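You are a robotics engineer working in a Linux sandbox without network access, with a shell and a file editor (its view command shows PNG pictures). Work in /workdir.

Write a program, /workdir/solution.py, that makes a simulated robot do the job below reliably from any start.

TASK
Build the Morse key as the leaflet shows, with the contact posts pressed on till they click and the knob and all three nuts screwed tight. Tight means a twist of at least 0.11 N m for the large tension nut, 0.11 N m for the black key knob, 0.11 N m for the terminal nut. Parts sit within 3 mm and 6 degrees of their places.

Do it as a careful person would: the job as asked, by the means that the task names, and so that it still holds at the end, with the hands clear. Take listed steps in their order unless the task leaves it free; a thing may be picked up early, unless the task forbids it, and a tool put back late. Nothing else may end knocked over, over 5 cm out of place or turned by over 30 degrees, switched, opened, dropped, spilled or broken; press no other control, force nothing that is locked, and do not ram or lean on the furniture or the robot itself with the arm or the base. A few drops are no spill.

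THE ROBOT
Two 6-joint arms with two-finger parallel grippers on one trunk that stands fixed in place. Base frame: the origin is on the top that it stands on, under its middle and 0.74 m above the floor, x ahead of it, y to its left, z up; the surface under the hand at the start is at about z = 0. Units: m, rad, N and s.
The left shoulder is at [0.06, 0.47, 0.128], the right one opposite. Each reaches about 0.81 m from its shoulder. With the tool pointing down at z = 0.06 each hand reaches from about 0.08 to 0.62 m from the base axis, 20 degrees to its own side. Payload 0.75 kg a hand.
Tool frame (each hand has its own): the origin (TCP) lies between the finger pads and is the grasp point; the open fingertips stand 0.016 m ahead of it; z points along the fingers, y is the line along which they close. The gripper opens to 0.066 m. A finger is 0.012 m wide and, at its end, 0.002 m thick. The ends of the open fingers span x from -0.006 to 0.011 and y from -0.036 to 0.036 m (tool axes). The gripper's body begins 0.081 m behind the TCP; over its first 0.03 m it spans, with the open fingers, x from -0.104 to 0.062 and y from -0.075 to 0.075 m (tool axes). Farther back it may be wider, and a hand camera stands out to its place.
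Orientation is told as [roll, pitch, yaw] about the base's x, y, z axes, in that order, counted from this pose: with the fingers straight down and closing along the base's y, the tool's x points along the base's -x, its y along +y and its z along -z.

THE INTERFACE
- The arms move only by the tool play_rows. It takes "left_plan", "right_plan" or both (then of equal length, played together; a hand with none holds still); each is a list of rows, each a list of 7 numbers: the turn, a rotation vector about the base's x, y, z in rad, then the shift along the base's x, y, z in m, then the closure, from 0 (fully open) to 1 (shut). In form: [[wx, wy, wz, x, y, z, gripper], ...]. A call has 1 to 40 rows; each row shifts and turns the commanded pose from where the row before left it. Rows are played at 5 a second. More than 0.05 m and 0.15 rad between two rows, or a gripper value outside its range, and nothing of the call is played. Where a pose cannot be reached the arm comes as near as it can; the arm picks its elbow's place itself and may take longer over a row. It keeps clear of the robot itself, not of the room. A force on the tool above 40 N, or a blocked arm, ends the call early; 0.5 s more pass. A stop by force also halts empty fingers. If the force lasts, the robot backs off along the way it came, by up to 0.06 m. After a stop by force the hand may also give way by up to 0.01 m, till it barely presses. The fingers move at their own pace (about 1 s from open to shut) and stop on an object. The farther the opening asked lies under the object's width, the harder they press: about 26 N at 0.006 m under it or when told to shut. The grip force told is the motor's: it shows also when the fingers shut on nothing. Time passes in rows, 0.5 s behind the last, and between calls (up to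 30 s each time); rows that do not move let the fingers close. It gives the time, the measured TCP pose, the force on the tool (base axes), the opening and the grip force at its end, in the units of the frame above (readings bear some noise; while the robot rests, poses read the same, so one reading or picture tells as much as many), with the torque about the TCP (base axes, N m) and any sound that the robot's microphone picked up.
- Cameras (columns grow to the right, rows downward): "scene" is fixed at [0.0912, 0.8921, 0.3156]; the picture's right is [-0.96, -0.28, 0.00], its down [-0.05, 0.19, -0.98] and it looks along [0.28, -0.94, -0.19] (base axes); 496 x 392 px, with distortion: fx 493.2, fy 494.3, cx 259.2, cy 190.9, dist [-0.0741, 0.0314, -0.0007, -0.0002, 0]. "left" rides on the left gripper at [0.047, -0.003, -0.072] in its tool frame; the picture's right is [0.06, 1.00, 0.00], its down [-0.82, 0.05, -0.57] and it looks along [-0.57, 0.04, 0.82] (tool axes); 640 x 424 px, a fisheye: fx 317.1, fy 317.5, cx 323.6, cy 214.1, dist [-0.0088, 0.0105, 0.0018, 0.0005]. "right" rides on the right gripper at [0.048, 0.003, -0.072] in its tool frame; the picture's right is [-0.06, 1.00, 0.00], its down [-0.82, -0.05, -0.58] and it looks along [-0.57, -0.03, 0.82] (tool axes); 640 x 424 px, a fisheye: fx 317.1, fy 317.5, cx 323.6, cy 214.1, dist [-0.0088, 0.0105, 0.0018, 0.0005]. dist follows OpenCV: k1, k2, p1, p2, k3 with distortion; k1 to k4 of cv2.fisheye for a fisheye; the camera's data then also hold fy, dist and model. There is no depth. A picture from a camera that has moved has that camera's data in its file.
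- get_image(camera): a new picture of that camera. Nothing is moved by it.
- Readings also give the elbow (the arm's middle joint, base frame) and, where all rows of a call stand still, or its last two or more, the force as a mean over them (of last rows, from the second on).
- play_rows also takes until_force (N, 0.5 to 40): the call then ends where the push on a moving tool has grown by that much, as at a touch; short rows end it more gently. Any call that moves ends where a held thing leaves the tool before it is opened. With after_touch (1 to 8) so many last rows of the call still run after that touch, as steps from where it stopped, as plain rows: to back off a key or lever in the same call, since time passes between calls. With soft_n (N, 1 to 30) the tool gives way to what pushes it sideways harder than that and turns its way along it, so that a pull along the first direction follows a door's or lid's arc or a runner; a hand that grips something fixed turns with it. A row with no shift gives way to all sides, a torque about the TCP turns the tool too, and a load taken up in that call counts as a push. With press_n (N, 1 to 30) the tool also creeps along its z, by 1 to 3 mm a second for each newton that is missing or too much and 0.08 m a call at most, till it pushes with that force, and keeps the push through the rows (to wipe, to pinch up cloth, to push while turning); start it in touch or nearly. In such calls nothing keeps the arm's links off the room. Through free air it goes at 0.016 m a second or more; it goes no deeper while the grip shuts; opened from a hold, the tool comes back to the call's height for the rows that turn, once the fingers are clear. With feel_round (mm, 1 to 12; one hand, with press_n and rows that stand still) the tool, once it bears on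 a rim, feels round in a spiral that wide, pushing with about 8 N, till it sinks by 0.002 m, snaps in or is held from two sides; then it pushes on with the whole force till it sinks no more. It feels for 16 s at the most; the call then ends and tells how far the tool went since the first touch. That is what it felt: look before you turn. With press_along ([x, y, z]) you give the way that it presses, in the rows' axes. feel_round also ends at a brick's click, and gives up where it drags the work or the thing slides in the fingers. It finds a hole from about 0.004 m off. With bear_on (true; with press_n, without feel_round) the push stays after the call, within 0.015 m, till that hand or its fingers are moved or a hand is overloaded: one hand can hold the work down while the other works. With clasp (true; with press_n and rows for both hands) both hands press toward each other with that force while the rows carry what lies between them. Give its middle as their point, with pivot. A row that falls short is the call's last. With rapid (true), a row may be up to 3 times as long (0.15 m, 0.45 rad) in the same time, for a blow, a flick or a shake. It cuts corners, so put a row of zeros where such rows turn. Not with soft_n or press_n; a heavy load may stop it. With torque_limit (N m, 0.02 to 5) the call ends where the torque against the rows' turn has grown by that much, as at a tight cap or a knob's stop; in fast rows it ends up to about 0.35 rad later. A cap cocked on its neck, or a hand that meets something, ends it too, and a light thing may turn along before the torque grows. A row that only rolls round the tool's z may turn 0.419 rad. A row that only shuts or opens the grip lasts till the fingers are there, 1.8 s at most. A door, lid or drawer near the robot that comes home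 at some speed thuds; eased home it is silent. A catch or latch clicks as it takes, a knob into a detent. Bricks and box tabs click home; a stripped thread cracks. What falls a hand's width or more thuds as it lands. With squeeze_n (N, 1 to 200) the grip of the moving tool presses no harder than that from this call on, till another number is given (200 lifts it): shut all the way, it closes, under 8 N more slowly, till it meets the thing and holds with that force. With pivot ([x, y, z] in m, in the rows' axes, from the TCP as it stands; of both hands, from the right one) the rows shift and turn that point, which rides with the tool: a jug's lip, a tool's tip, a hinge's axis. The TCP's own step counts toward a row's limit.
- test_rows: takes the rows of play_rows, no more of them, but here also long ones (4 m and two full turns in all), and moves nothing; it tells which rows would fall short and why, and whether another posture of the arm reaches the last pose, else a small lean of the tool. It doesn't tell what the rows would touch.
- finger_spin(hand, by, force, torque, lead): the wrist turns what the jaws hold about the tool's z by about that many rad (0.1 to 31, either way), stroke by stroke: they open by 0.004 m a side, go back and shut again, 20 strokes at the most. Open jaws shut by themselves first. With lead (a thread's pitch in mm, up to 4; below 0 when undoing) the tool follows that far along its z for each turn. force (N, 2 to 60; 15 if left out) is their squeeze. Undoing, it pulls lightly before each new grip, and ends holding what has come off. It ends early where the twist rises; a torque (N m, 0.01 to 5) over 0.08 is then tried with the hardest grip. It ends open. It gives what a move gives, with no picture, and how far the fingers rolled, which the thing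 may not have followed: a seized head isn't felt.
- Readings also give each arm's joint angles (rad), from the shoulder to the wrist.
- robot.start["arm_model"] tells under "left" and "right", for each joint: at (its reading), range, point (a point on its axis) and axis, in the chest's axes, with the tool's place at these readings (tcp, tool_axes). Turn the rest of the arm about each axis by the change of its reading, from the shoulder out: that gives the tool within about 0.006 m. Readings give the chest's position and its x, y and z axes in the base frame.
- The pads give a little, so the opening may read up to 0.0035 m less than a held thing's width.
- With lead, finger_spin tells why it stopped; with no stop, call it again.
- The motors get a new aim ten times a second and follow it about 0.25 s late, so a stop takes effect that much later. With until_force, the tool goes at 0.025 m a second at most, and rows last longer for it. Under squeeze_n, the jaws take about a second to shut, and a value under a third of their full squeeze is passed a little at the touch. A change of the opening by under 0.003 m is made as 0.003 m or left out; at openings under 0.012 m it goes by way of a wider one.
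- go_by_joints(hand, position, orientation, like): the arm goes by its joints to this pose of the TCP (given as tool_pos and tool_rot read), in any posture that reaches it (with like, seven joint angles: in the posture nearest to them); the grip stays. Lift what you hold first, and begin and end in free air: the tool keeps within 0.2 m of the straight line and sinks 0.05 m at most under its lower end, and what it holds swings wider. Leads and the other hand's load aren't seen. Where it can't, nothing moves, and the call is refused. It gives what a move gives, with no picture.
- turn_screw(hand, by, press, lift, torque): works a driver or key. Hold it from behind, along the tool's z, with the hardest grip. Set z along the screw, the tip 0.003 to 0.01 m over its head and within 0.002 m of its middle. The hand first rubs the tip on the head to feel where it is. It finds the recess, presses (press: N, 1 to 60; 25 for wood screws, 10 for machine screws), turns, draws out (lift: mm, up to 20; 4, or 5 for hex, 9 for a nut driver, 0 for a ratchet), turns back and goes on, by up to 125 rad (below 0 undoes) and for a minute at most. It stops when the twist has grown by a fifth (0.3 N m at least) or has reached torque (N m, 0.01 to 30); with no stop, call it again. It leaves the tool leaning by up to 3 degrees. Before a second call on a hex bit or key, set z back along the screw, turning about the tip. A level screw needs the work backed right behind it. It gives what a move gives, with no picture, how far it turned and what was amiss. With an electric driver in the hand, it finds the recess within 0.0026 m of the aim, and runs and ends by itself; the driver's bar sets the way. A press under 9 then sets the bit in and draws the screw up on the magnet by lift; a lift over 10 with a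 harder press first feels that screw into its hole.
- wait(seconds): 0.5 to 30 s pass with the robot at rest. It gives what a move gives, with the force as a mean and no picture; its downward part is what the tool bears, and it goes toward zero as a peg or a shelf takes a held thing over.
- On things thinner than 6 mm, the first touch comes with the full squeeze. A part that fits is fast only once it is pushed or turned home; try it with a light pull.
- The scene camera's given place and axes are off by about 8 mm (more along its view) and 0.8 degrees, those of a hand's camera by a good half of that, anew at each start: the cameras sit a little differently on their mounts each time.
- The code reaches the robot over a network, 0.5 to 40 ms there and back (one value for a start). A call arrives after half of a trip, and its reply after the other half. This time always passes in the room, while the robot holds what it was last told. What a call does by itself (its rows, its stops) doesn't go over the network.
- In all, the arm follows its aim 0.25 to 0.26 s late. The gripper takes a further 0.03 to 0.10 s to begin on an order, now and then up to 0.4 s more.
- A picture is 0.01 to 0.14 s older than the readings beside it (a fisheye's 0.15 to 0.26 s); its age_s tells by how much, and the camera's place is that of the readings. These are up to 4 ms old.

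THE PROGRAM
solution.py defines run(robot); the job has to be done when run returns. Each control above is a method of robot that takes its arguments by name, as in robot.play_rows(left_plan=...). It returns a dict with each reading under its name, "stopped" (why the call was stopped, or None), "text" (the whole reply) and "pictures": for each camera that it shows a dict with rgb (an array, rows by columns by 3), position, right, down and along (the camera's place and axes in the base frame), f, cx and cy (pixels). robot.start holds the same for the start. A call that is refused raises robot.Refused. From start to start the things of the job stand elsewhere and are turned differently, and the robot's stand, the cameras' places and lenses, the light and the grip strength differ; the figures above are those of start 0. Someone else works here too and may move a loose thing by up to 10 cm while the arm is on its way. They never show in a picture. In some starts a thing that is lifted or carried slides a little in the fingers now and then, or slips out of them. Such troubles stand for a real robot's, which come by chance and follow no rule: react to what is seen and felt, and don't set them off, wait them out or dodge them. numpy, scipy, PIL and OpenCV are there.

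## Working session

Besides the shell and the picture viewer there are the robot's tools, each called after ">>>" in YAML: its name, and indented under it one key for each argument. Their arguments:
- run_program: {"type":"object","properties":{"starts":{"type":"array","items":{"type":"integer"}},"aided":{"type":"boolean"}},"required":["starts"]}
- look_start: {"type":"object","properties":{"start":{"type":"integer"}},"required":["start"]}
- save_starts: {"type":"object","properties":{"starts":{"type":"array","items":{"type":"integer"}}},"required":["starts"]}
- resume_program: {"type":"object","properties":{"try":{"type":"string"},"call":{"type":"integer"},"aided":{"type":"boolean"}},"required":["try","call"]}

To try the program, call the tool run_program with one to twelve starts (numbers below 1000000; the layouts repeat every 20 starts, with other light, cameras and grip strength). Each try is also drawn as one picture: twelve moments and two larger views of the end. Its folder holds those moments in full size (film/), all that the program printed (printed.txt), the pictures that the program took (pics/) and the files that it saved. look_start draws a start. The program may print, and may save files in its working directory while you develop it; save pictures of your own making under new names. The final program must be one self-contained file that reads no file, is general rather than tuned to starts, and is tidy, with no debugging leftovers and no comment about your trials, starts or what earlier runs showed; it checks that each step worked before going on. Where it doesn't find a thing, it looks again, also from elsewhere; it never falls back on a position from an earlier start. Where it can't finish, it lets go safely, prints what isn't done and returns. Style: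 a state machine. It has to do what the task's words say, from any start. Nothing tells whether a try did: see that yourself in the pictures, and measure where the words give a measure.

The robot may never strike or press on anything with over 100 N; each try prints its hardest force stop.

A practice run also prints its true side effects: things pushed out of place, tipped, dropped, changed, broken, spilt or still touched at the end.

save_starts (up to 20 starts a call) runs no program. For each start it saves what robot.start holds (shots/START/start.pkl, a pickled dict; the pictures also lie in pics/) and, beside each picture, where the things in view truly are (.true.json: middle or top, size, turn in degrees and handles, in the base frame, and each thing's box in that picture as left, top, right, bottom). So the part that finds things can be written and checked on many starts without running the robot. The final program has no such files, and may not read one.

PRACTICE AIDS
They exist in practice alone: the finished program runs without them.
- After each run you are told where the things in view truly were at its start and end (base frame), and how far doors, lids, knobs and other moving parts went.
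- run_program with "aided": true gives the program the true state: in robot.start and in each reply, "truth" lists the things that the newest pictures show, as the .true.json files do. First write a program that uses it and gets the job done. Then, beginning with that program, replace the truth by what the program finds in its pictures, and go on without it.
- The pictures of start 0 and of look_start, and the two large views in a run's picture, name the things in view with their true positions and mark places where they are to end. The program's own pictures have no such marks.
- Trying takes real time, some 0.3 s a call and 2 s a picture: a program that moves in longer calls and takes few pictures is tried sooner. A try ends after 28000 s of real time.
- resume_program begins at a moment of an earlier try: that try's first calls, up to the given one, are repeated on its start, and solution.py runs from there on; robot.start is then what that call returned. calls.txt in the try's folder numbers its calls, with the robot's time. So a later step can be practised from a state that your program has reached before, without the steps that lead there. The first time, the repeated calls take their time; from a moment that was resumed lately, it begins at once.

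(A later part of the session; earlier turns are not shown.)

```bash
cd /workdir; ls; wc -l src/*; cat src/a_basics.py src/b_shapes.py src/c_vision.py
```

```text
dev
pics
runs
shots
solution.py
src
start0
tmp
  111 src/a_basics.py
  103 src/b_shapes.py
  160 src/c_vision.py
   66 src/d_arm.py
  114 src/e_kit.py
  294 src/f_hand.py
   60 src/g_scene.py
  226 src/h_parts.py
  111 src/i_room.py
  176 src/j_plan.py
  136 src/k_bench.py
  397 src/l_job.py
 1954 total
import collections
import enum
import itertools
import math
import re

import cv2
import numpy as np
from scipy import ndimage
from scipy.optimize import linear_sum_assignment
from scipy.spatial.transform import Rotation

# --------------------------------------------------------------------------
# Poses (4 x 4 matrices, metres and radians)
# --------------------------------------------------------------------------

MM = 0.001
DEG = math.pi / 180
X, Y, Z = np.eye(3)
TOOL_DOWN = np.diag([-1.0, 1.0, -1.0])


def norm(v):
    return float(np.linalg.norm(v))


def unit(v):
    v = np.asarray(v, float)
    return v / (np.linalg.norm(v, axis=-1, keepdims=True) + 1e-12)


def skew(v):
    return np.array([[0, -v[2], v[1]], [v[2], 0, -v[0]], [-v[1], v[0], 0]])


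def turn(w):
    """Rotation matrix of a rotation vector."""
    return cv2.Rodrigues(np.asarray(w, float))[0]


def about(axis, angle):
    """The rotation about a coordinate axis, for one angle or many."""
    i, j = (axis + 1) % 3, (axis + 2) % 3
    R = np.zeros(np.shape(angle) + (3, 3))
    R[..., axis, axis] = 1
    R[..., i, i] = R[..., j, j] = np.cos(angle)
    R[..., j, i] = np.sin(angle)
    R[..., i, j] = -R[..., j, i]
    return R


def turn_vector(R):
    return Rotation.from_matrix(R).as_rotvec()


def angle_between(a, b):
    return math.acos(max(-1.0, min(1.0, float(unit(a) @ unit(b)))))


def turn_onto(a, b):
    """The least rotation that takes direction a onto direction b."""
    axis = np.cross(a, b)
    if norm(axis) < 1e-9:
        axis = np.cross(a, X if abs(a[0]) < 0.9 else Y)
    return turn(unit(axis) * angle_between(a, b))


def pose(p=(0, 0, 0), R=np.eye(3)):
    """One pose or many."""
    T = np.zeros(np.broadcast_shapes(np.shape(p)[:-1], R.shape[:-2]) + (4, 4))
    T[..., :3, :3], T[..., :3, 3], T[..., 3, 3] = R, p, 1
    return T


def flat_pose(place):
    """The pose for x, y and a turn about z."""
    return pose((place[0], place[1], 0), about(2, place[2]))


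def inverse(T):
    back = np.swapaxes(T[..., :3, :3], -1, -2)
    return pose(-(back @ T[..., :3, 3:])[..., 0], back)


def apply(T, points):
    return np.asarray(points, float) @ T[:3, :3].T + T[:3, 3]


def moved(T, step):
    """T turned about its own origin by step[:3] and shifted by step[3:]."""
    return pose(T[..., :3, 3] + step[3:], turn(step[:3]) @ T[..., :3, :3])


def shifted(T, shift):
    return pose(T[..., :3, 3] + shift, T[..., :3, :3])


def step_between(A, B):
    """The step for which moved(A, step) is B."""
    return np.r_[turn_vector(B[:3, :3] @ A[:3, :3].T), B[:3, 3] - A[:3, 3]]


def heading(angle):
    return np.array([math.cos(angle), math.sin(angle), 0.0])


def tool_axes(yaw=0.0, lean=0.0):
    """Fingers down, closing line level; a lean above 0 lowers the camera's side."""
    return about(2, yaw) @ about(1, -lean) @ TOOL_DOWN


# --------------------------------------------------------------------------
# Shapes: unions of convex solids, with points along their edges
# --------------------------------------------------------------------------

HULL_PLANES = 14


class Solid:
    """The convex body between two polygons (given in mm) with equally many corners."""

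    def __init__(self, low, high, spacing=2.5):
        low, high = np.array(low, float) * MM, np.array(high, float) * MM
        self.corners = np.vstack([low, high])
        middle = self.corners.mean(0)
        low_next, high_next = np.roll(low, -1, 0), np.roll(high, -1, 0)
        spots = np.vstack([(low + high + low_next + high_next) / 4, low.mean(0), high.mean(0)])
        normals = unit(np.vstack([np.cross(high_next - low, high - low_next),
                                  np.cross(low - spots[-2], low_next - spots[-2]).sum(0),
                                  np.cross(high - spots[-1], high_next - spots[-1]).sum(0)]))
        normals *= np.sign(((spots - middle) * normals).sum(1))[:, None]
        self.faces, self.normals, self.spots = [*np.stack([low, low_next, high_next, high], 1), low, high], normals, spots
        n = len(low)
        sides = np.arange(n)
        start, end = np.vstack([low, high, low]), np.vstack([low_next, high_next, high])
        counts = np.maximum(1, np.round(np.linalg.norm(end - start, axis=1) / MM / spacing + 0.013)).astype(int)
        edge = np.repeat(np.arange(3 * n), counts)
        share = np.concatenate([(np.arange(c) + 0.5) / c for c in counts])
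        first = np.r_[sides, sides, sides]
        second = np.r_[np.full(n, n), np.full(n, n + 1), np.roll(sides, 1)]
        self.edges = np.stack([start[edge] + share[:, None] * (end - start)[edge], unit(end - start)[edge],
                               normals[first[edge]], normals[second[edge]]], 1)
        self.crease = (self.edges[:, 2] * self.edges[:, 3]).sum(1) < 0.9
        faces = np.r_[np.linspace(0, n, HULL_PLANES - 2, endpoint=False).astype(int), n, n + 1]
        inset = (0.35 * MM + 0.036 * norm(low[0] - spots[-2]) * (faces < n) * (n > 12))
        self.planes = np.c_[normals[faces], (normals * spots).sum(1)[faces] - inset]


def circle(radius, centre, axis=Z, count=36):
    across = turn_onto(Z, axis)
    angles = np.arange(count) * 2 * math.pi / count
    return centre + 1.002 * radius * (np.outer(np.cos(angles), across[:, 0]) + np.outer(np.sin(angles), across[:, 1]))


def lathe(profile, at=(0, 0, 0), axis=Z, count=36):
    """Solids of revolution from (radius, height) points in mm."""
    at = np.array(at, float)
    return [Solid(circle(r0, at + axis * z0, axis, count), circle(r1, at + axis * z1, axis, count), 1.5)
            for (r0, z0), (r1, z1) in zip(profile, profile[1:]) if z1 > z0]


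def block(x0, x1, y0, y1, z0, z1, spacing=2.5):
    outline = [(x0, y0), (x1, y0), (x1, y1), (x0, y1)]
    return [Solid([c + (z0,) for c in outline], [c + (z1,) for c in outline], spacing)]


def rim(radius, at, normal=Z):
    """The edge points of a hole's mouth in a face."""
    points = circle(radius, np.array(at, float), normal, 14) * MM
    along = unit(np.roll(points, -1, 0) - np.roll(points, 1, 0))
    normals = np.tile(normal, (len(points), 1))
    return np.stack([points, along, normals, normals], 1)


class Shape:
    def __init__(self, solids, rims=()):
        self.solids, self.rims = solids, rims
        self.edges = np.concatenate([s.edges for s in solids] + list(rims))
        self.crease = np.concatenate([s.crease for s in solids] + [np.ones(len(r), bool) for r in rims])
        self.planes = np.array([s.planes for s in solids])
        self.corners = np.vstack([s.corners for s in solids])

    def hides(self, points, eye):
        """Which points the shape hides from the eye (all in the shape's own frame)."""
        normals = self.planes[..., :3]
        room = self.planes[..., 3:] - normals @ points.T
        rate = normals @ (eye - points).T
        reach = room / np.where(np.abs(rate) < 1e-12, 1e-12, rate)
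        enters = np.where(rate < 0, reach, 0.0).max(1).clip(0)
        leaves = np.where(rate >= 0, reach, 1.0).min(1).clip(None, 1)
        return (leaves > enters).any(0)

    def seen_from(self, eye, outline_only=False):
        """Indices of the edge points that show."""
        sight = eye - self.edges[:, 0]
        first = (sight * self.edges[:, 2]).sum(1) > 0
        second = (sight * self.edges[:, 3]).sum(1) > 0
        shown = first != second
        if not outline_only:
            shown |= first & second & self.crease
        index = np.flatnonzero(shown)
        return index[~self.hides(self.edges[index, 0], eye)]


def finger(side):
    """A finger in the tool's frame, with its gripping edge at y = 0."""
    def level(near, far, inner, outer, z):
        return [(near, side * inner, z), (far, side * inner, z), (far, side * outer, z), (near, side * outer, z)]
    blade = Solid(level(8.32, -1.81, 0, 1.15, 16), level(23.35, -27.31, 6.97, 30.63, -56), 1.5)
    root = Solid(level(17, -27, 7, 32, -54), level(26, -27, 7, 36, -76))
    return Shape([blade, root] + lathe([(11.5, 6), (11.5, 28)], (16.5, 0, -49), Y * side, 24))


FINGERS = {side: finger(side) for side in (-1, 1)}
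# --------------------------------------------------------------------------
# Pictures, and fitting shapes to the edges in them
# --------------------------------------------------------------------------

OPPONENT = np.array([[0.3, 0.5, 0.2], [0.9, -0.9, 0.0], [0.3, 0.3, -0.6]], np.float32)
PEAKS = 4


class View:
    """A fisheye picture with the pose of its camera."""

    def __init__(self, picture):
        self.rgb = picture["rgb"]
        self.focal = np.array([picture["f"], picture.get("fy", picture["f"])])
        self.centre = np.array([picture["cx"], picture["cy"]])
        self.lens = np.array(picture["dist"][:4])
        axes = np.array([picture["right"], picture["down"], picture["along"]]).T
        self.told = pose(picture["position"], Rotation.from_matrix(axes).as_matrix())
        self.camera = self.told
        rows, columns = np.indices(self.rgb.shape[:2])
        self.free = (np.hypot(columns - self.centre[0], rows - self.centre[1]) < 1.05 * self.focal[0]).astype(np.uint8)

    def pixels(self, local):
        """Where points given in the camera's frame show."""
        off = np.hypot(local[..., 0], local[..., 1]) + 1e-12
        angle = np.arctan2(off, local[..., 2])
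        square, k = np.minimum(angle * angle, 1.7), self.lens
        scale = angle * (1 + square * (k[0] + square * (k[1] + square * (k[2] + square * k[3])))) / off
        return local[..., :2] * scale[..., None] * self.focal + self.centre

    def project(self, points):
        return self.pixels((np.asarray(points, float) - self.camera[:3, 3]) @ self.camera[:3, :3])

    def rays(self, pixels):
        flat = (np.asarray(pixels, float) - self.centre) / self.focal
        radius = np.linalg.norm(flat, axis=-1, keepdims=True) + 1e-12
        angle, k = radius, self.lens
        for _ in range(5):
            square = angle * angle
            angle = radius / (1 + square * (k[0] + square * (k[1] + square * (k[2] + square * k[3]))))
        return np.concatenate([flat / radius * np.sin(angle), np.cos(angle)], -1) @ self.camera[:3, :3].T

    def on_level(self, pixels, height):
        rays = self.rays(pixels)
        return self.camera[:3, 3] + rays * ((height - self.camera[2, 3]) / np.minimum(rays[..., 2:], -1e-3))

    def sample(self, image, pixels):
        grid = np.clip(np.atleast_2d(pixels), -9, 9999).astype(np.float32)
        found = cv2.remap(image, grid.reshape(len(grid), -1, 2), None, cv2.INTER_LINEAR)
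        return found.reshape(np.shape(pixels)[:-1] + image.shape[2:])

    def shows(self, pixels):
        return self.sample(self.free, pixels) > 0 if len(pixels) else np.zeros(0, bool)


def any_contrast(slope, level):
    return np.linalg.norm(slope @ OPPONENT.T, axis=-1) / (1.0 + 0.02 * level.mean(-1))


def darker_inside(slope, level):
    return slope.mean(-1) / (2.0 + 0.06 * level.mean(-1))


def brighter_inside(slope, level):
    return -darker_inside(slope, level)


def greener_outside(slope, level):
    red, green = level[..., 0] + 4, level[..., 1] + 4
    return (slope[..., 1] / green - slope[..., 0] / red) / 0.02


class Probes:
    """Edge points of a shape in one picture, each with the picture's edges found across it."""

    def __init__(self, view, shape, local, span, contrast=any_contrast, screens=(), chosen=None):
        self.view = view
        eye = inverse(local)[:3, 3]
        index = shape.seen_from(eye, contrast is not any_contrast)
        if chosen is not None:
            index = index[chosen[index]]
        index = index[view.shows(view.pixels(apply(local, shape.edges[index, 0])))]
        for screen, screen_local in screens:
            back = inverse(screen_local)
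            index = index[~screen.hides(apply(back @ local, shape.edges[index, 0]), back[:3, 3])]
        edges = shape.edges[index]
        self.index, self.points = index, edges[:, 0]
        self.pixels = view.pixels(apply(local, self.points))
        along = unit(view.pixels(apply(local, self.points + 1e-4 * edges[:, 1])) - self.pixels)
        outward = view.pixels(apply(local, self.points + 1e-4 * (edges[:, 2] + edges[:, 3]))) - self.pixels
        self.across = along[:, ::-1] * (1, -1)
        self.across *= np.where((self.across * outward).sum(1) < 0, -1, 1)[:, None]
        self.offsets = np.zeros((len(index), PEAKS))
        self.strengths = np.zeros((len(index), PEAKS))
        if len(index):
            self._search(along, span, contrast)

    def _search(self, along, span, contrast):
        stride = max(1.0, span / 14)
        steps = np.arange(-math.ceil(span / stride) - 2, math.ceil(span / stride) + 3) * stride
        line = self.pixels[:, None] + steps[None, :, None] * self.across[:, None]
        values = np.mean([self.view.sample(self.view.rgb, line + side * along[:, None]) for side in (-1.2, 0, 1.2)], 0)
        slope = (values[:, 2:] - values[:, :-2]) / 2
        level = (values[:, 2:] + values[:, 1:-1] + values[:, :-2]) / 3
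        free = self.view.shows(line)
        strength = contrast(slope, level)
        before, here, after = strength[:, :-2], strength[:, 1:-1], strength[:, 2:]
        peak = (here > before) & (here >= after) & (here > 0) & free[:, :-4] & free[:, 4:]
        size = np.linalg.norm(slope @ OPPONENT.T, axis=-1) if contrast is not greener_outside else strength
        bend = np.minimum(size[:, :-2] - 2 * size[:, 1:-1] + size[:, 2:], -1e-6)
        places = steps[2:-2] + stride * np.clip((size[:, :-2] - size[:, 2:]) / (2 * bend), -0.9, 0.9)
        here = np.where(peak, here, 0.0)
        best = np.argsort(-here, axis=1)[:, :PEAKS]
        self.offsets = np.take_along_axis(places, best, 1)
        strongest = np.take_along_axis(here, best, 1)
        self.strengths = strongest ** 2 / (strongest ** 2 + 1.0 + (0.25 * strongest[:, :1]) ** 2)

    def shift(self, local):
        """How far across its edge each point lies from where it was probed."""
        return ((self.view.pixels(apply(local, self.points)) - self.pixels) * self.across).sum(1)

    def match(self, shift, blur):
        """Each point's distance to the picture's edge, and how much it counts."""
        misses = self.offsets - shift[:, None]
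        votes = self.strengths * np.exp(-0.5 * (misses / blur) ** 2)
        total = votes.sum(1)
        return (votes * misses).sum(1) / (total + 1e-9), total / (total + 0.15)

    def support(self, shift, blur=0.9):
        return (self.strengths * np.exp(-0.5 * ((self.offsets - shift[:, None]) / blur) ** 2)).max(1)


def adjust(probe, place, start, spread, spans=(10, 4), centre=None):
    """Fit numbers to edges.

    place(numbers) gives shapes' poses in their cameras' frames, probe(poses, span) their Probes;
    spread tells how far each number is expected to lie from centre.
    Returns the numbers, their covariance and the support of each edge point.
    """
    numbers = np.array(start, float)
    centre = numbers.copy() if centre is None else centre
    prior = np.diag(1 / np.square(spread)) if np.ndim(spread) == 1 else np.linalg.inv(spread)
    for span in spans:
        poses = place(numbers)
        probes = probe(poses, span)
        nudged = [place(numbers + 1e-5 * e) for e in np.eye(len(numbers))]
        slopes = np.vstack([np.stack([p.shift(n[i]) for n in nudged], 1) for i, p in enumerate(probes)]) / 1e-5
        cuts = np.cumsum([len(p.points) for p in probes])[:-1]
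        step = np.zeros(len(numbers))
        for blur in np.repeat(np.geomspace(0.45 * span, max(0.7, 0.12 * span), 4), 2):
            found = [p.match(s, blur) for p, s in zip(probes, np.split(slopes @ step, cuts))]
            misses, weights = (np.concatenate(x) for x in zip(*found))
            weighted = slopes.T * (weights / (1.0 + blur * blur))
            information = weighted @ slopes + prior
            step += np.linalg.solve(information, weighted @ misses + prior @ (centre - numbers - step))
        support = [p.support(s) for p, s in zip(probes, np.split(slopes @ step, cuts))]
        numbers = numbers + step
    return numbers, np.linalg.inv(information), support
```

```bash
cd /workdir; cat src/d_arm.py src/e_kit.py
```

```text
# --------------------------------------------------------------------------
# An arm's kinematics
# --------------------------------------------------------------------------

MOVING_JOINTS = [0, 1, 3, 4, 5, 6]
TOOL_IN_WRIST = np.array([[0, 0, 1.0], [0, 1, 0], [-1, 0, 0]])
ELBOW_OFFSET = math.atan2(0.05955, 0.3)
LEAST_BEND = 0.25
LOWEST_ANGLES = np.array([-2.0, -0.7, 0.49, -2.4, 0.35, -2.9])
HIGHEST_ANGLES = np.array([2.0, 1.17, 2.75, 2.4, 2.02, 2.9])


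class Arm:
    """Waist, shoulder, elbow and a spherical wrist; the left arm's angles are mirrored onto the right's."""

    def __init__(self, start, side):
        model = start["arm_model"][side]
        points = np.array(model["point"])
        mirror = math.copysign(1, model["axis"][0][2])
        self.signs = np.array([mirror, 1, 1, mirror, 1, mirror])
        self.shoulder = points[1] + start["chest position"]
        self.upper = norm(points[3] - points[1])
        self.fore = norm(points[5] - points[3])
        self.hand = norm(model["tcp"] - points[5])

    def angles(self, reading):
        return np.array(reading)[MOVING_JOINTS] * self.signs

    def forward(self, q):
        """The tool's pose, and its turn and shift per radian of each joint."""
        waist = about(2, q[0])
        elbow = self.shoulder + self.upper * (waist @ about(1, q[1] + ELBOW_OFFSET))[:, 2]
        forearm = waist @ about(1, q[1] + q[2] - math.pi / 2)
        wrist = elbow + self.fore * forearm[:, 0]
        rolled = forearm @ about(0, q[3])
        hand = rolled @ about(1, q[4]) @ about(0, q[5])
        tcp = wrist + self.hand * hand[:, 0]
        axes = np.array([Z, waist[:, 1], waist[:, 1], forearm[:, 0], rolled[:, 1], hand[:, 0]])
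        places = np.array([self.shoulder, self.shoulder, elbow, wrist, wrist, wrist])
        return pose(tcp, hand @ TOOL_IN_WRIST), np.vstack([axes.T, np.cross(axes, tcp - places).T])

    def backward(self, T):
        """The joint angles, elbow up, for one tool pose or many; what is out of reach is drawn nearer."""
        way = T[..., :3, 3] - self.hand * T[..., :3, 2] - self.shoulder
        level = np.hypot(way[..., 0], way[..., 1])
        span = np.clip(np.hypot(level, way[..., 2]), 0.05, (self.upper + self.fore) * math.cos(LEAST_BEND / 2))
        waist, rise = np.arctan2(way[..., 1], way[..., 0]), np.arctan2(way[..., 2], level)
        upper = rise + np.arccos((self.upper ** 2 + span ** 2 - self.fore ** 2) / (2 * self.upper * span))
        fore = rise - np.arccos((self.fore ** 2 + span ** 2 - self.upper ** 2) / (2 * self.fore * span))
        W = np.swapaxes(about(2, waist) @ about(1, -fore), -1, -2) @ T[..., :3, :3] @ TOOL_IN_WRIST.T
        return np.stack([waist, math.pi / 2 - upper - ELBOW_OFFSET, upper - fore + ELBOW_OFFSET,
                         np.arctan2(W[..., 1, 0], -W[..., 2, 0]), np.arccos(np.clip(W[..., 0, 0], -1, 1)),
                         np.arctan2(W[..., 0, 1], W[..., 0, 2])], -1)

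    def loads(self, q):
        """The weight's torque on shoulder and elbow."""
        elbow = 3.65 * np.sin(q[..., 1] + q[..., 2])
        return np.stack([elbow + 6.5 * np.sin(q[..., 1] + ELBOW_OFFSET), elbow], -1)

    def sag(self, q):
        """How far each joint's aim has to lie from where the joint is to rest."""
        return -np.array([0, 3.3e-3 * self.loads(q)[0], 5e-3, 0, 1.5e-3, 0])

    def play(self, q):
        """How far each joint's aim runs ahead before friction lets the joint follow."""
        return np.array([3.5, 10 + 1.3 * self.loads(q)[0], 7.5, 3, 5.5, 3.5]) * 1e-3
# --------------------------------------------------------------------------
# The kit. Its frame lies on the table under the base's middle, x toward the terminals.
# --------------------------------------------------------------------------

BOARD_HALF = np.array([0.140, 0.300])
BOARD_TOP = 0.010
BASE_HALF = np.array([0.078, 0.052])
BASE_TOP = 0.0284
FRONT_PIN, REAR_PIN, ROD = (-42.3, 0), (50.5, 0), (-14.1, 0)
CRADLE_PINS = (14.1, -23.2), (14.1, 23.2)
LINE, EARTH = (58.5, -38.2), (58.5, 38.2)
LEVER_STUD, LEVER_HOLE, LEVER_AXLE = -62.3, -6.6, 21.5


def pin(at, low, top):
    return lathe([(2.4, low), (2.4, top - 2), (1.1, top)], at + (0,), count=18)


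def rectangle(x, y, z):
    return [(-x, -y, z), (x, -y, z), (x, y, z), (-x, y, z)]


def cradle_shape():
    solids = block(-10, 10, -30, 30, 0, 7)
    for y0, y1 in ((-15.1, -7.1), (7.1, 15.1)):
        solids += block(-10, 10, y0, y1, 7, 22.2)
        for (x0, x1), (a, b) in (((-10, -3.3), (-8.15, -5.5)), ((3.3, 10), (5.5, 8.15))):
            solids += block(x0, x1, y0, y1, 22.2, 30.75)
            solids.append(Solid([(x0, y0, 30.75), (x1, y0, 30.75), (x1, y1, 30.75), (x0, y1, 30.75)],
                                [(a, y0, 33), (b, y0, 33), (b, y1, 33), (a, y1, 33)]))
    return Shape(solids, [rim(2.9, (0, y, 7)) for y in (-23.25, 23.25)])


def lever_shape():
    solids = block(-70, 70, -5.9, 5.9, 0, 9.8, 3) + pin((LEVER_STUD, 0), 9.8, 24)
    return Shape(solids + lathe([(2.4, -17), (2.4, 17)], (LEVER_AXLE, 0, 5), Y, 18), [rim(3.5, (LEVER_HOLE, 0, 9.8))])


def turned_shape(profile, lower_hole, upper_hole):
    holes = [rim(r, (0, 0, z), way) for r, z, way in ((lower_hole, 0, -Z), (upper_hole, profile[-1][1], Z)) if r]
    return Shape(lathe(profile), holes)


def nut_shape(radius):
    return turned_shape([(5.7, 0), (5.7, 4.1), (radius, 4.1), (radius, 13)], 3.2, 2.58)


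BOARD = Shape(block(-139.7, 139.7, -299.5, 299.5, 1.0, 10, 6))
BASE = Shape([Solid(rectangle(76.95, 51, 10), rectangle(78.2, 52.2, 25.6), 3),
              Solid(rectangle(78.2, 52.2, 25.6), rectangle(75.5, 49.5, 28.3), 3)])
FITTINGS = Shape(pin(FRONT_PIN, 33.9, 36) + pin(REAR_PIN, 33.9, 36) + pin(ROD, 61, 75.3)
                 + [s for at in CRADLE_PINS for s in pin(at, 36.9, 39)]
                 + [s for at in (LINE, EARTH)
                    for s in pin(at, 37.9, 50.8) + lathe([(7.95, 28.5), (7.95, 29.25)], at + (0,))])
FIXTURES = Shape(block(-45, 45, 290, 298, 10, 24) + block(-45, 45, -298, -290, 10, 24)
                 + block(42, 48, -196, -156, 10, 18) + block(-48, -42, -196, -156, 10, 18)
                 + lathe([(9, 10), (9, 18)], (60, -240, 0)))
LABELS = Shape(block(-137, -123, 221, 294, 10, 10.2))
LEAFLET = Shape([Solid([(0, -210, 0), (60, -210, 0), (60, 210, 0), (0, 210, 0)],
                       [(125, -210, 265), (127, -210, 265), (127, 210, 265), (125, 210, 265)], 8)])
TRUNK = Shape(lathe([(80, 0), (80, 600)], count=12))
GREY, BRASS, RED_PAINT, GREEN_PAINT, BROWN = range(5)


class Kind:
    """A kind of part; its frame lies in its underside, z up as it is fitted.

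    It is gripped across y, where it is so wide, at one of the heights (the best comes first; all in mm).
    Its tone is its blueness and brightness against the board's.
    """

    def __init__(self, name, shape, paint, width, heights, most_lean=18, round_=True, two_way=False, tone=None):
        self.name, self.shape, self.paint, self.tone = name, shape, paint, tone
        self.width, self.heights, self.most_lean = width * MM, np.array(heights) * MM, most_lean * DEG
        self.round, self.two_way = round_, two_way
        self.height = shape.corners[:, 2].max()
        self.radius = np.hypot(*shape.corners[:, :2].T).max()
        self.middle = Z * (self.height / 2 if round_ else self.heights[0])
        self.points = shape.edges[::max(1, len(shape.edges) // 90), 0]


COLLAR = turned_shape([(7.5, 0), (7.5, 9.8)], 2.9, 2.9)
POST = Kind("contact post", turned_shape([(7, 0), (7, 17), (3, 20)], 3.2, 0), GREY, 14, (10, 12.5, 8), 9, tone=(0.16, 0.15))
SPRING = Kind("coil spring", turned_shape([(5.9, 0), (5.9, 20)], 4.3, 4.3), GREY, 12, (11, 14, 8),
              two_way=True, tone=(0.13, -0.2))
CRADLE = Kind("brass bearing cradle", cradle_shape(), BRASS, 30, (19, 22), round_=False)
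RED = Kind("red collar", COLLAR, RED_PAINT, 15, (5.8, 7.3), two_way=True)
GREEN = Kind("green collar", COLLAR, GREEN_PAINT, 15, (5.8, 7.3), two_way=True)
NUT = Kind("terminal nut", nut_shape(8.2), GREY, 16.4, (8.6, 10.3), 7, tone=(0.16, 0.15))
LEVER = Kind("brass key lever", lever_shape(), BRASS, 12, (6, 8), round_=False)
PLATE = Kind("brown finger plate", turned_shape([(20, 0), (20, 4.3)], 2.85, 2.85), BROWN, 40, (2, 4.7), two_way=True)
BUSH = Kind("white bush", turned_shape([(8, 0), (8, 7.8)], 2.85, 2.85), GREY, 16, (5.4, 6.6), two_way=True, tone=(0.09, 0.3))
KNOB = Kind("black key knob", turned_shape([(7.1, 0), (7.1, 11), (13.5, 13.8), (13.5, 22.5), (9.7, 26.3), (1, 28.3)], 3, 0),
            GREY, 27, (18.5, 20.5), 7, tone=(0.17, -0.7))
TENSION_NUT = Kind("large tension nut", nut_shape(10.7), BRASS, 21.4, (8.6, 10.3), 7)
KINDS = [POST, SPRING, CRADLE, RED, GREEN, NUT, LEVER, PLATE, BUSH, KNOB, TENSION_NUT]


class Step:
    """A part's place on the base or on the lever, the tip of what it goes over, and its thread's length (all in mm)."""

    def __init__(self, kind, at, level, tip, thread=0.0, on_lever=False):
        self.kind, self.on_lever = kind, on_lever
        self.place = pose(np.array(at + (level,)) * MM)
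        self.rise, self.thread = (tip - level) * MM, thread * MM


STEPS = [Step(POST, FRONT_PIN, 28.4, 36), Step(POST, REAR_PIN, 28.4, 36),
         Step(SPRING, ROD, 28.4, 75.3), Step(CRADLE, (14.1, 0), 28.4, 39),
         Step(RED, LINE, 30, 50.8), Step(GREEN, EARTH, 30, 50.8),
         Step(NUT, LINE, 40, 50.8, 4.8), Step(NUT, EARTH, 40, 50.8, 4.8),
         Step(LEVER, (-7.4, 0), 48.3, 75.3),
         Step(PLATE, (LEVER_STUD, 0), 9.8, 24, on_lever=True), Step(BUSH, ROD, 58, 75.3),
         Step(TENSION_NUT, ROD, 66, 75.3, 4.8), Step(KNOB, (LEVER_STUD, 0), 14.2, 24, 4.8, on_lever=True)]
```

```bash
cd /workdir; cat src/f_hand.py
```

```text
# --------------------------------------------------------------------------
# Where the hands truly are: a filter over the arms' errors, fed by pictures of the kit
# --------------------------------------------------------------------------

ROBOT_PLACE, BASE_PLACE = slice(0, 3), slice(3, 6)
OFFSETS, SHIFT, BENDS, TIP, LOCAL = slice(0, 6), slice(6, 9), slice(9, 11), slice(11, 14), slice(14, 20)
LOCAL_SPREAD = np.r_[[0.18 * DEG] * 3, [0.6 * MM] * 3]
ARM_SPREAD = np.r_[np.array([1.0, 1.2, 1.5, 2.0, 2.5, 2.5]) * DEG, [1.5 * MM] * 3, 0.001, 0.004, [MM] * 3, LOCAL_SPREAD]
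BASE_SPREAD = np.array([2.5 * MM, 2.5 * MM, 1.5 * DEG])
LOCAL_RANGE = 0.6


class Calibration:
    """The places of robot and base in the board's frame, and each arm's joint offsets, bending, fingertip and local error."""

    def __init__(self):
        self.own = {"left": 6 + np.arange(20), "right": 26 + np.arange(20)}
        self.seen_at = {"left": np.zeros(6), "right": np.zeros(6)}
        self.begin((0, 0, 0))

    def begin(self, board):
        """Start afresh from the board's rough place in the robot's frame."""
        self.numbers = np.r_[inverse(flat_pose(board))[:2, 3], -board[2], np.zeros(3 + 2 * len(ARM_SPREAD))]
        self.cover = np.diag(np.square(np.r_[25 * MM, 25 * MM, 3 * DEG, BASE_SPREAD, ARM_SPREAD, ARM_SPREAD]))

    def robot(self):
        return flat_pose(self.numbers[ROBOT_PLACE])

    def base(self):
        return flat_pose(self.numbers[BASE_PLACE])

    def doubt_base(self):
        """Base and board stand loose, so any touch may have shifted them."""
        self.cover[:6, :6] += np.diag(np.r_[BASE_SPREAD / 6, BASE_SPREAD] ** 2)

    def nearness(self, hand, q):
        return math.exp(-norm(q - self.seen_at[hand.side]) / LOCAL_RANGE)

    def true_angles(self, hand, q):
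        own = self.numbers[self.own[hand.side]]
        true = q + own[OFFSETS]
        true[..., 1:3] += own[BENDS] * hand.arm.loads(q)
        return true

    def tool(self, hand, q):
        own = self.numbers[self.own[hand.side]]
        T = self.robot() @ shifted(hand.arm.forward(self.true_angles(hand, q))[0], own[SHIFT]) @ pose(own[TIP])
        return moved(T, own[LOCAL] * self.nearness(hand, q))

    def rough_angles(self, hand, T):
        """The joint readings for one pose or many, leaving the local error aside."""
        own = self.numbers[self.own[hand.side]]
        true = hand.arm.backward(shifted(inverse(self.robot()) @ T @ pose(-own[TIP]), -own[SHIFT]))
        return 2 * true - self.true_angles(hand, true)

    def angles(self, hand, T):
        """The joint readings at which the tool truly has this pose."""
        local = self.numbers[self.own[hand.side]][LOCAL] * self.nearness(hand, self.rough_angles(hand, T))
        return self.rough_angles(hand, moved(T, -local))

    def expect(self, hand, q):
        """Carry the local error over to this posture; return how tool and base depend on all numbers."""
        own = self.own[hand.side]
        keep = np.ones(len(self.numbers))
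        keep[own[LOCAL]] = share = self.nearness(hand, q)
        self.numbers *= keep
        self.cover *= np.outer(keep, keep)
        self.cover[own[LOCAL], own[LOCAL]] += (1.02 - share ** 2) * LOCAL_SPREAD ** 2
        self.seen_at[hand.side] = q
        R = self.robot()[:3, :3]
        T, J = hand.arm.forward(self.true_angles(hand, q))
        J = np.vstack([R @ J[:3], R @ J[3:]])
        H = np.zeros((9, len(self.numbers)))
        H[3:5, :2], H[:6, 2], H[6:, BASE_PLACE] = np.eye(2), np.r_[Z, np.cross(Z, R @ T[:3, 3])], np.eye(3)
        shifts = np.eye(6)[:, 3:] @ R
        H[:6, own] = np.c_[J, shifts, J[:, 1:3] * hand.arm.loads(q), shifts @ T[:3, :3], np.eye(6)]
        return H

    def learn(self, H, step, cover):
        """Take in that tool and base lay by step from where they were expected, known to within cover."""
        expected = H @ self.cover @ H.T
        gain = self.cover @ H.T @ np.linalg.inv(expected)
        self.numbers += gain @ step
        self.cover -= gain @ (expected - cover) @ gain.T
        self.cover = (self.cover + self.cover.T) / 2


# --------------------------------------------------------------------------
# A hand: moving it in spite of its joints' friction, and its camera
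# --------------------------------------------------------------------------

OPEN = 0.066
ROW_TURN, ROW_ROLL, ROW_SHIFT, MOST_ROWS = 0.145, 0.41, 0.045, 40
JITTER = np.array([1, 2, 2, 1.8, 3, 3]) * 1e-3
PADS = np.array([1.5, 0, 13]) * MM
HELD_SPREAD = np.r_[np.array([1.5, 4, 1.5]) * DEG, np.array([2, 0.7, 1.2]) * MM]
JOINT_CHOICES = [np.flatnonzero([n >> j & 1 for j in range(6)]) for n in range(64)]


def backed_off(tool, by):
    """The tool drawn back as nearly upward as it can go while the fingers slide past what lies between them."""
    closing = tool[..., :3, 1]
    return shifted(tool, by * unit(Z - closing * closing[..., 2:]))


class Hand:
    def __init__(self, robot, side, calibration):
        self.robot, self.side, self.calibration = robot, side, calibration
        self.arm = Arm(robot.start, side)
        self.slack = np.zeros(6)
        self.closure, self.white, self.clicked = 0.0, None, False
        self.read(robot.start)
        self.mount = inverse(self.told) @ View(robot.start["pictures"][side]).told

    def read(self, reply):
        self.stopped = reply.get("stopped")
        self.clicked |= bool(re.search("heard:.*(click|snap)", reply.get("text", "")))
        get = lambda name: reply[f"{self.side}_{name}"]
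        self.told = pose(get("tool_pos"), Rotation.from_euler("xyz", get("tool_rot")).as_matrix() @ TOOL_DOWN)
        self.gap, self.twist = get("finger_gap"), -np.array(get("torque")) @ self.told[:3, 2]
        coarse = self.arm.angles(get("joint angles"))
        T, J = self.arm.forward(coarse)
        weighted = J.T * np.array([1, 1, 1, 60, 60, 60])
        self.q = coarse + np.linalg.solve(weighted @ J + 0.3 * np.eye(6), weighted @ step_between(T, self.told))

    @property
    def tool(self):
        return self.calibration.tool(self, self.q)

    def angles(self, T):
        return self.calibration.angles(self, T)

    def play(self, aims):
        """Play the rows between successive aims of the joints."""
        poses = [self.arm.forward(aim)[0] for aim in aims]
        rows = []
        for a, b in zip(poses, poses[1:]):
            step = step_between(a, b)
            rolling = norm(np.cross(step[:3], a[:3, 2])) < 1e-6 and norm(step[3:]) < 1e-6
            count = math.ceil(max(norm(step[:3]) / (ROW_ROLL if rolling else ROW_TURN), norm(step[3:]) / ROW_SHIFT, 1e-9))
            rows += [[float(x) for x in step / count] + [self.closure]] * count
        for first in range(0, len(rows), MOST_ROWS):
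            self.read(self.robot.play_rows(**{f"{self.side}_plan": rows[first:first + MOST_ROWS]}))
            if self.stopped:
                break

    def drive(self, path, rest=1, take_up=1.0, touching=False):
        """Follow a path of joint readings; a moving joint's aim leads by its friction, an idle one's is centred.

        Where the tool is touching, what it falls short by is kept in mind as a push. Tells whether it ran to the end.
        """
        began = last = self.q
        aims = [last + self.arm.sag(last) + self.slack]
        for q in path:
            slack = take_up * np.clip((q - last) / 3e-4, -1, 1) * self.arm.play(q)
            aims.append(q + self.arm.sag(q) + slack)
            last = q
        self.play(aims + [aims[-1]] * rest)
        self.slack = slack + last - self.q
        if self.stopped:
            self.slack = -self.arm.sag(self.q)
        elif not touching:
            play, way = self.arm.play(self.q), np.sign(self.q - began)
            if len(path) > 1:
                way = np.where(way == np.sign(last - path[-2]), way, 0)
            trust = np.clip(np.abs(self.q - began) / JITTER / 4 - 0.2, 0, 0.8) * np.abs(way)
            self.slack = (1 - trust) * np.clip(self.slack, -play, play) + trust * way * play
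        return not self.stopped

    def strain(self, tools):
        """How awkward each of these tool poses is for the arm; infinite where it cannot take it."""
        q = self.calibration.rough_angles(self, tools)
        possible = ((q > LOWEST_ANGLES) & (q < HIGHEST_ANGLES)).all(-1) & (self.calibration.true_angles(self, q)[..., 2] > 0.49)
        excess = np.stack([(0.9 - q[..., 2]) / 0.4, (0.7 - q[..., 4]) / 0.35, (q[..., 4] - 1.8) / 0.25,
                           np.abs(q[..., 3]) / 1.6, np.abs(q[..., 5]) / 5])
        return np.where(possible, np.square(excess.clip(0)).sum(0), np.inf)

    def correction(self, goal, point, tolerance):
        """The small joint step toward a pose that least suffers from friction, and the error it is to mend."""
        T = self.tool
        arm = T[:3, :3] @ point
        error = np.r_[step_between(T, goal)[:3], apply(goal, point) - apply(T, point)] / tolerance
        R = self.calibration.robot()[:3, :3]
        J = self.arm.forward(self.calibration.true_angles(self, self.q))[1]
        J = np.vstack([R @ J[:3], R @ J[3:] - skew(arm) @ R @ J[:3]]) / tolerance[:, None]
        play, best = self.arm.play(self.q), (np.inf, None)
        for joints in JOINT_CHOICES:
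            step = np.zeros(6)
            step[joints] = np.linalg.solve(J[:, joints].T @ J[:, joints] + 50 * np.eye(len(joints)), J[:, joints].T @ error)
            doubt = (0.8 * JITTER + 0.08 * np.abs(np.sign(step) * play - self.slack)) * (step != 0)
            cost = np.square(J @ step - error).sum() + np.square(J * doubt).sum()
            if cost < best[0] and (len(joints) or np.abs(error).max() < 1):
                best = (cost, step)
        return best[1], error

    def settle(self, goal, point=(0, 0, 0.012), across=0.5 * MM, height=1.0 * MM, tilt=0.8 * DEG, tries=7):
        """Bring a point that rides with the tool onto its place in the goal pose."""
        tolerance = np.array([tilt, tilt, tilt, across, across, height])
        for _ in range(tries):
            step, error = self.correction(goal, np.array(point), tolerance)
            if np.abs(error).max() < 1:
                return True
            self.drive([self.q + (0.7 if np.abs(error).max() < 3 else 1) * step], take_up=0.9)
        return False

    def line(self, goal, pace=0.02):
        """Joint readings along the straight way to a pose."""
        start = self.tool
        step = step_between(start, goal)
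        count = math.ceil(max(norm(step[3:]) / pace, norm(step[:3]) / (3 * pace), 1e-9))
        return [self.angles(moved(start, step * (k + 1) / count)) for k in range(count)]

    def above(self, goal):
        return self.tool[2, 3] - goal[2, 3]

    def offset(self, change, pieces=1):
        """Change the joints' aims by so much, whatever push they hold already."""
        aims = self.q + self.arm.sag(self.q) + self.slack + np.linspace(0 * change, change, pieces + 1)
        self.play(aims)
        self.slack = (self.q if self.stopped else aims[-1]) - self.q - self.arm.sag(self.q)

    def push(self, shift):
        self.offset(self.angles(shifted(self.tool, shift)) - self.angles(self.tool))

    def roll(self, by):
        self.offset(np.eye(6)[5] * by, math.ceil(abs(by) / ROW_ROLL + 1e-9))

    def lower(self, goal, push=0.0, pace=0.004):
        """Go straight down to a pose; while the tool is held up, aim up to push beyond it."""
        self.drive(self.line(goal, pace), touching=True)
        for _ in range(round(push / (2 * MM))):
            if not self.stopped and self.above(goal) > MM:
                self.push(-Z * 2 * MM)

    def relax(self):
        self.drive([self.q])

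    def back_off(self, by):
        self.drive(self.line(backed_off(self.tool, by), 0.012))

    def aim_gap(self, gap):
        self.closure = float(np.clip(1 - gap / OPEN, 0, 1))

    def grip(self, gap):
        self.aim_gap(gap)
        self.play([self.q, self.q])

    def holds(self, kind):
        return self.closure == 1 and -0.0045 < self.gap - kind.width < 0.0025

    def finger_poses(self, gap):
        """The fingers' shapes with their poses in the camera's frame."""
        return [(FINGERS[side], inverse(self.mount) @ pose(Y * side * gap / 2)) for side in (-1, 1)]

    def picture(self):
        view = View(self.robot.get_image(camera=self.side)["pictures"][self.side])
        view.camera = self.tool @ self.mount
        view.hand, view.q, view.gap = self, self.q, self.gap
        return view

    def mask_fingers(self, view):
        for shape, local in self.finger_poses(view.gap):
            for solid in shape.solids:
                outline = cv2.convexHull(np.round(view.pixels(apply(local, solid.edges[:, 0]))).astype(np.int32))
                cv2.fillConvexPoly(view.free, outline, 0)
        view.free = cv2.erode(view.free, np.ones((5, 5), np.uint8))

    def fit_mount(self, views, spans=(45, 20, 8, 3)):
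        """Find the camera's true place on the hand from the fingers' outlines."""
        cases = [(view, FINGERS[side], pose(Y * side * view.gap / 2)) for view in views for side in (-1, 1)]
        points = FINGERS[1].edges[:, 0]
        blade = (np.arange(len(points)) < len(FINGERS[1].solids[0].edges)) & (points[:, 2] > -0.045)
        chosen = blade & ((points[:, 0] < 0) | (points[:, 2] > -0.026))
        place = lambda x: [inverse(moved(self.mount, x)) @ finger for _, _, finger in cases]
        probe = lambda poses, span: [Probes(view, shape, local, span, darker_inside, chosen=chosen)
                                     for (view, shape, _), local in zip(cases, poses)]
        step, _, support = adjust(probe, place, np.zeros(6), np.r_[[0.5 * DEG] * 3, [5 * MM] * 3], spans)
        self.mount = moved(self.mount, step)
        return np.concatenate(support).mean()

    def fit_held(self, view, kind, held):
        """The pose of the held part in the tool's frame and the edges' support; it may have slid or swung."""
        pads, camera, fingers = pose(PADS), inverse(self.mount), self.finger_poses(view.gap)
        moved_by = lambda x: moved(pads, x) @ inverse(pads) @ held
        probe = lambda poses, span: [Probes(view, kind.shape, poses[0], span, any_contrast, fingers)]
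        best = (-1.0, held)
        for swing, slide in [(0, 0), (0, 4), (15, 0), (-15, 0), (15, 4), (-15, 4), (32, 2), (-32, 2)]:
            start = np.r_[Y * swing * DEG, slide * MM * (Z @ self.tool[:3, :3]) * (-1, 0, -1)]
            step, _, support = adjust(probe, lambda x: [camera @ moved_by(x)], start, HELD_SPREAD, (14, 8, 4))
            score = support[0].sum() / (len(support[0]) + 3) - 0.04 * bool(swing or slide)
            best = max(best, (score, moved_by(step)), key=lambda option: option[0])
            if best[0] > 0.58:
                break
        return best
```

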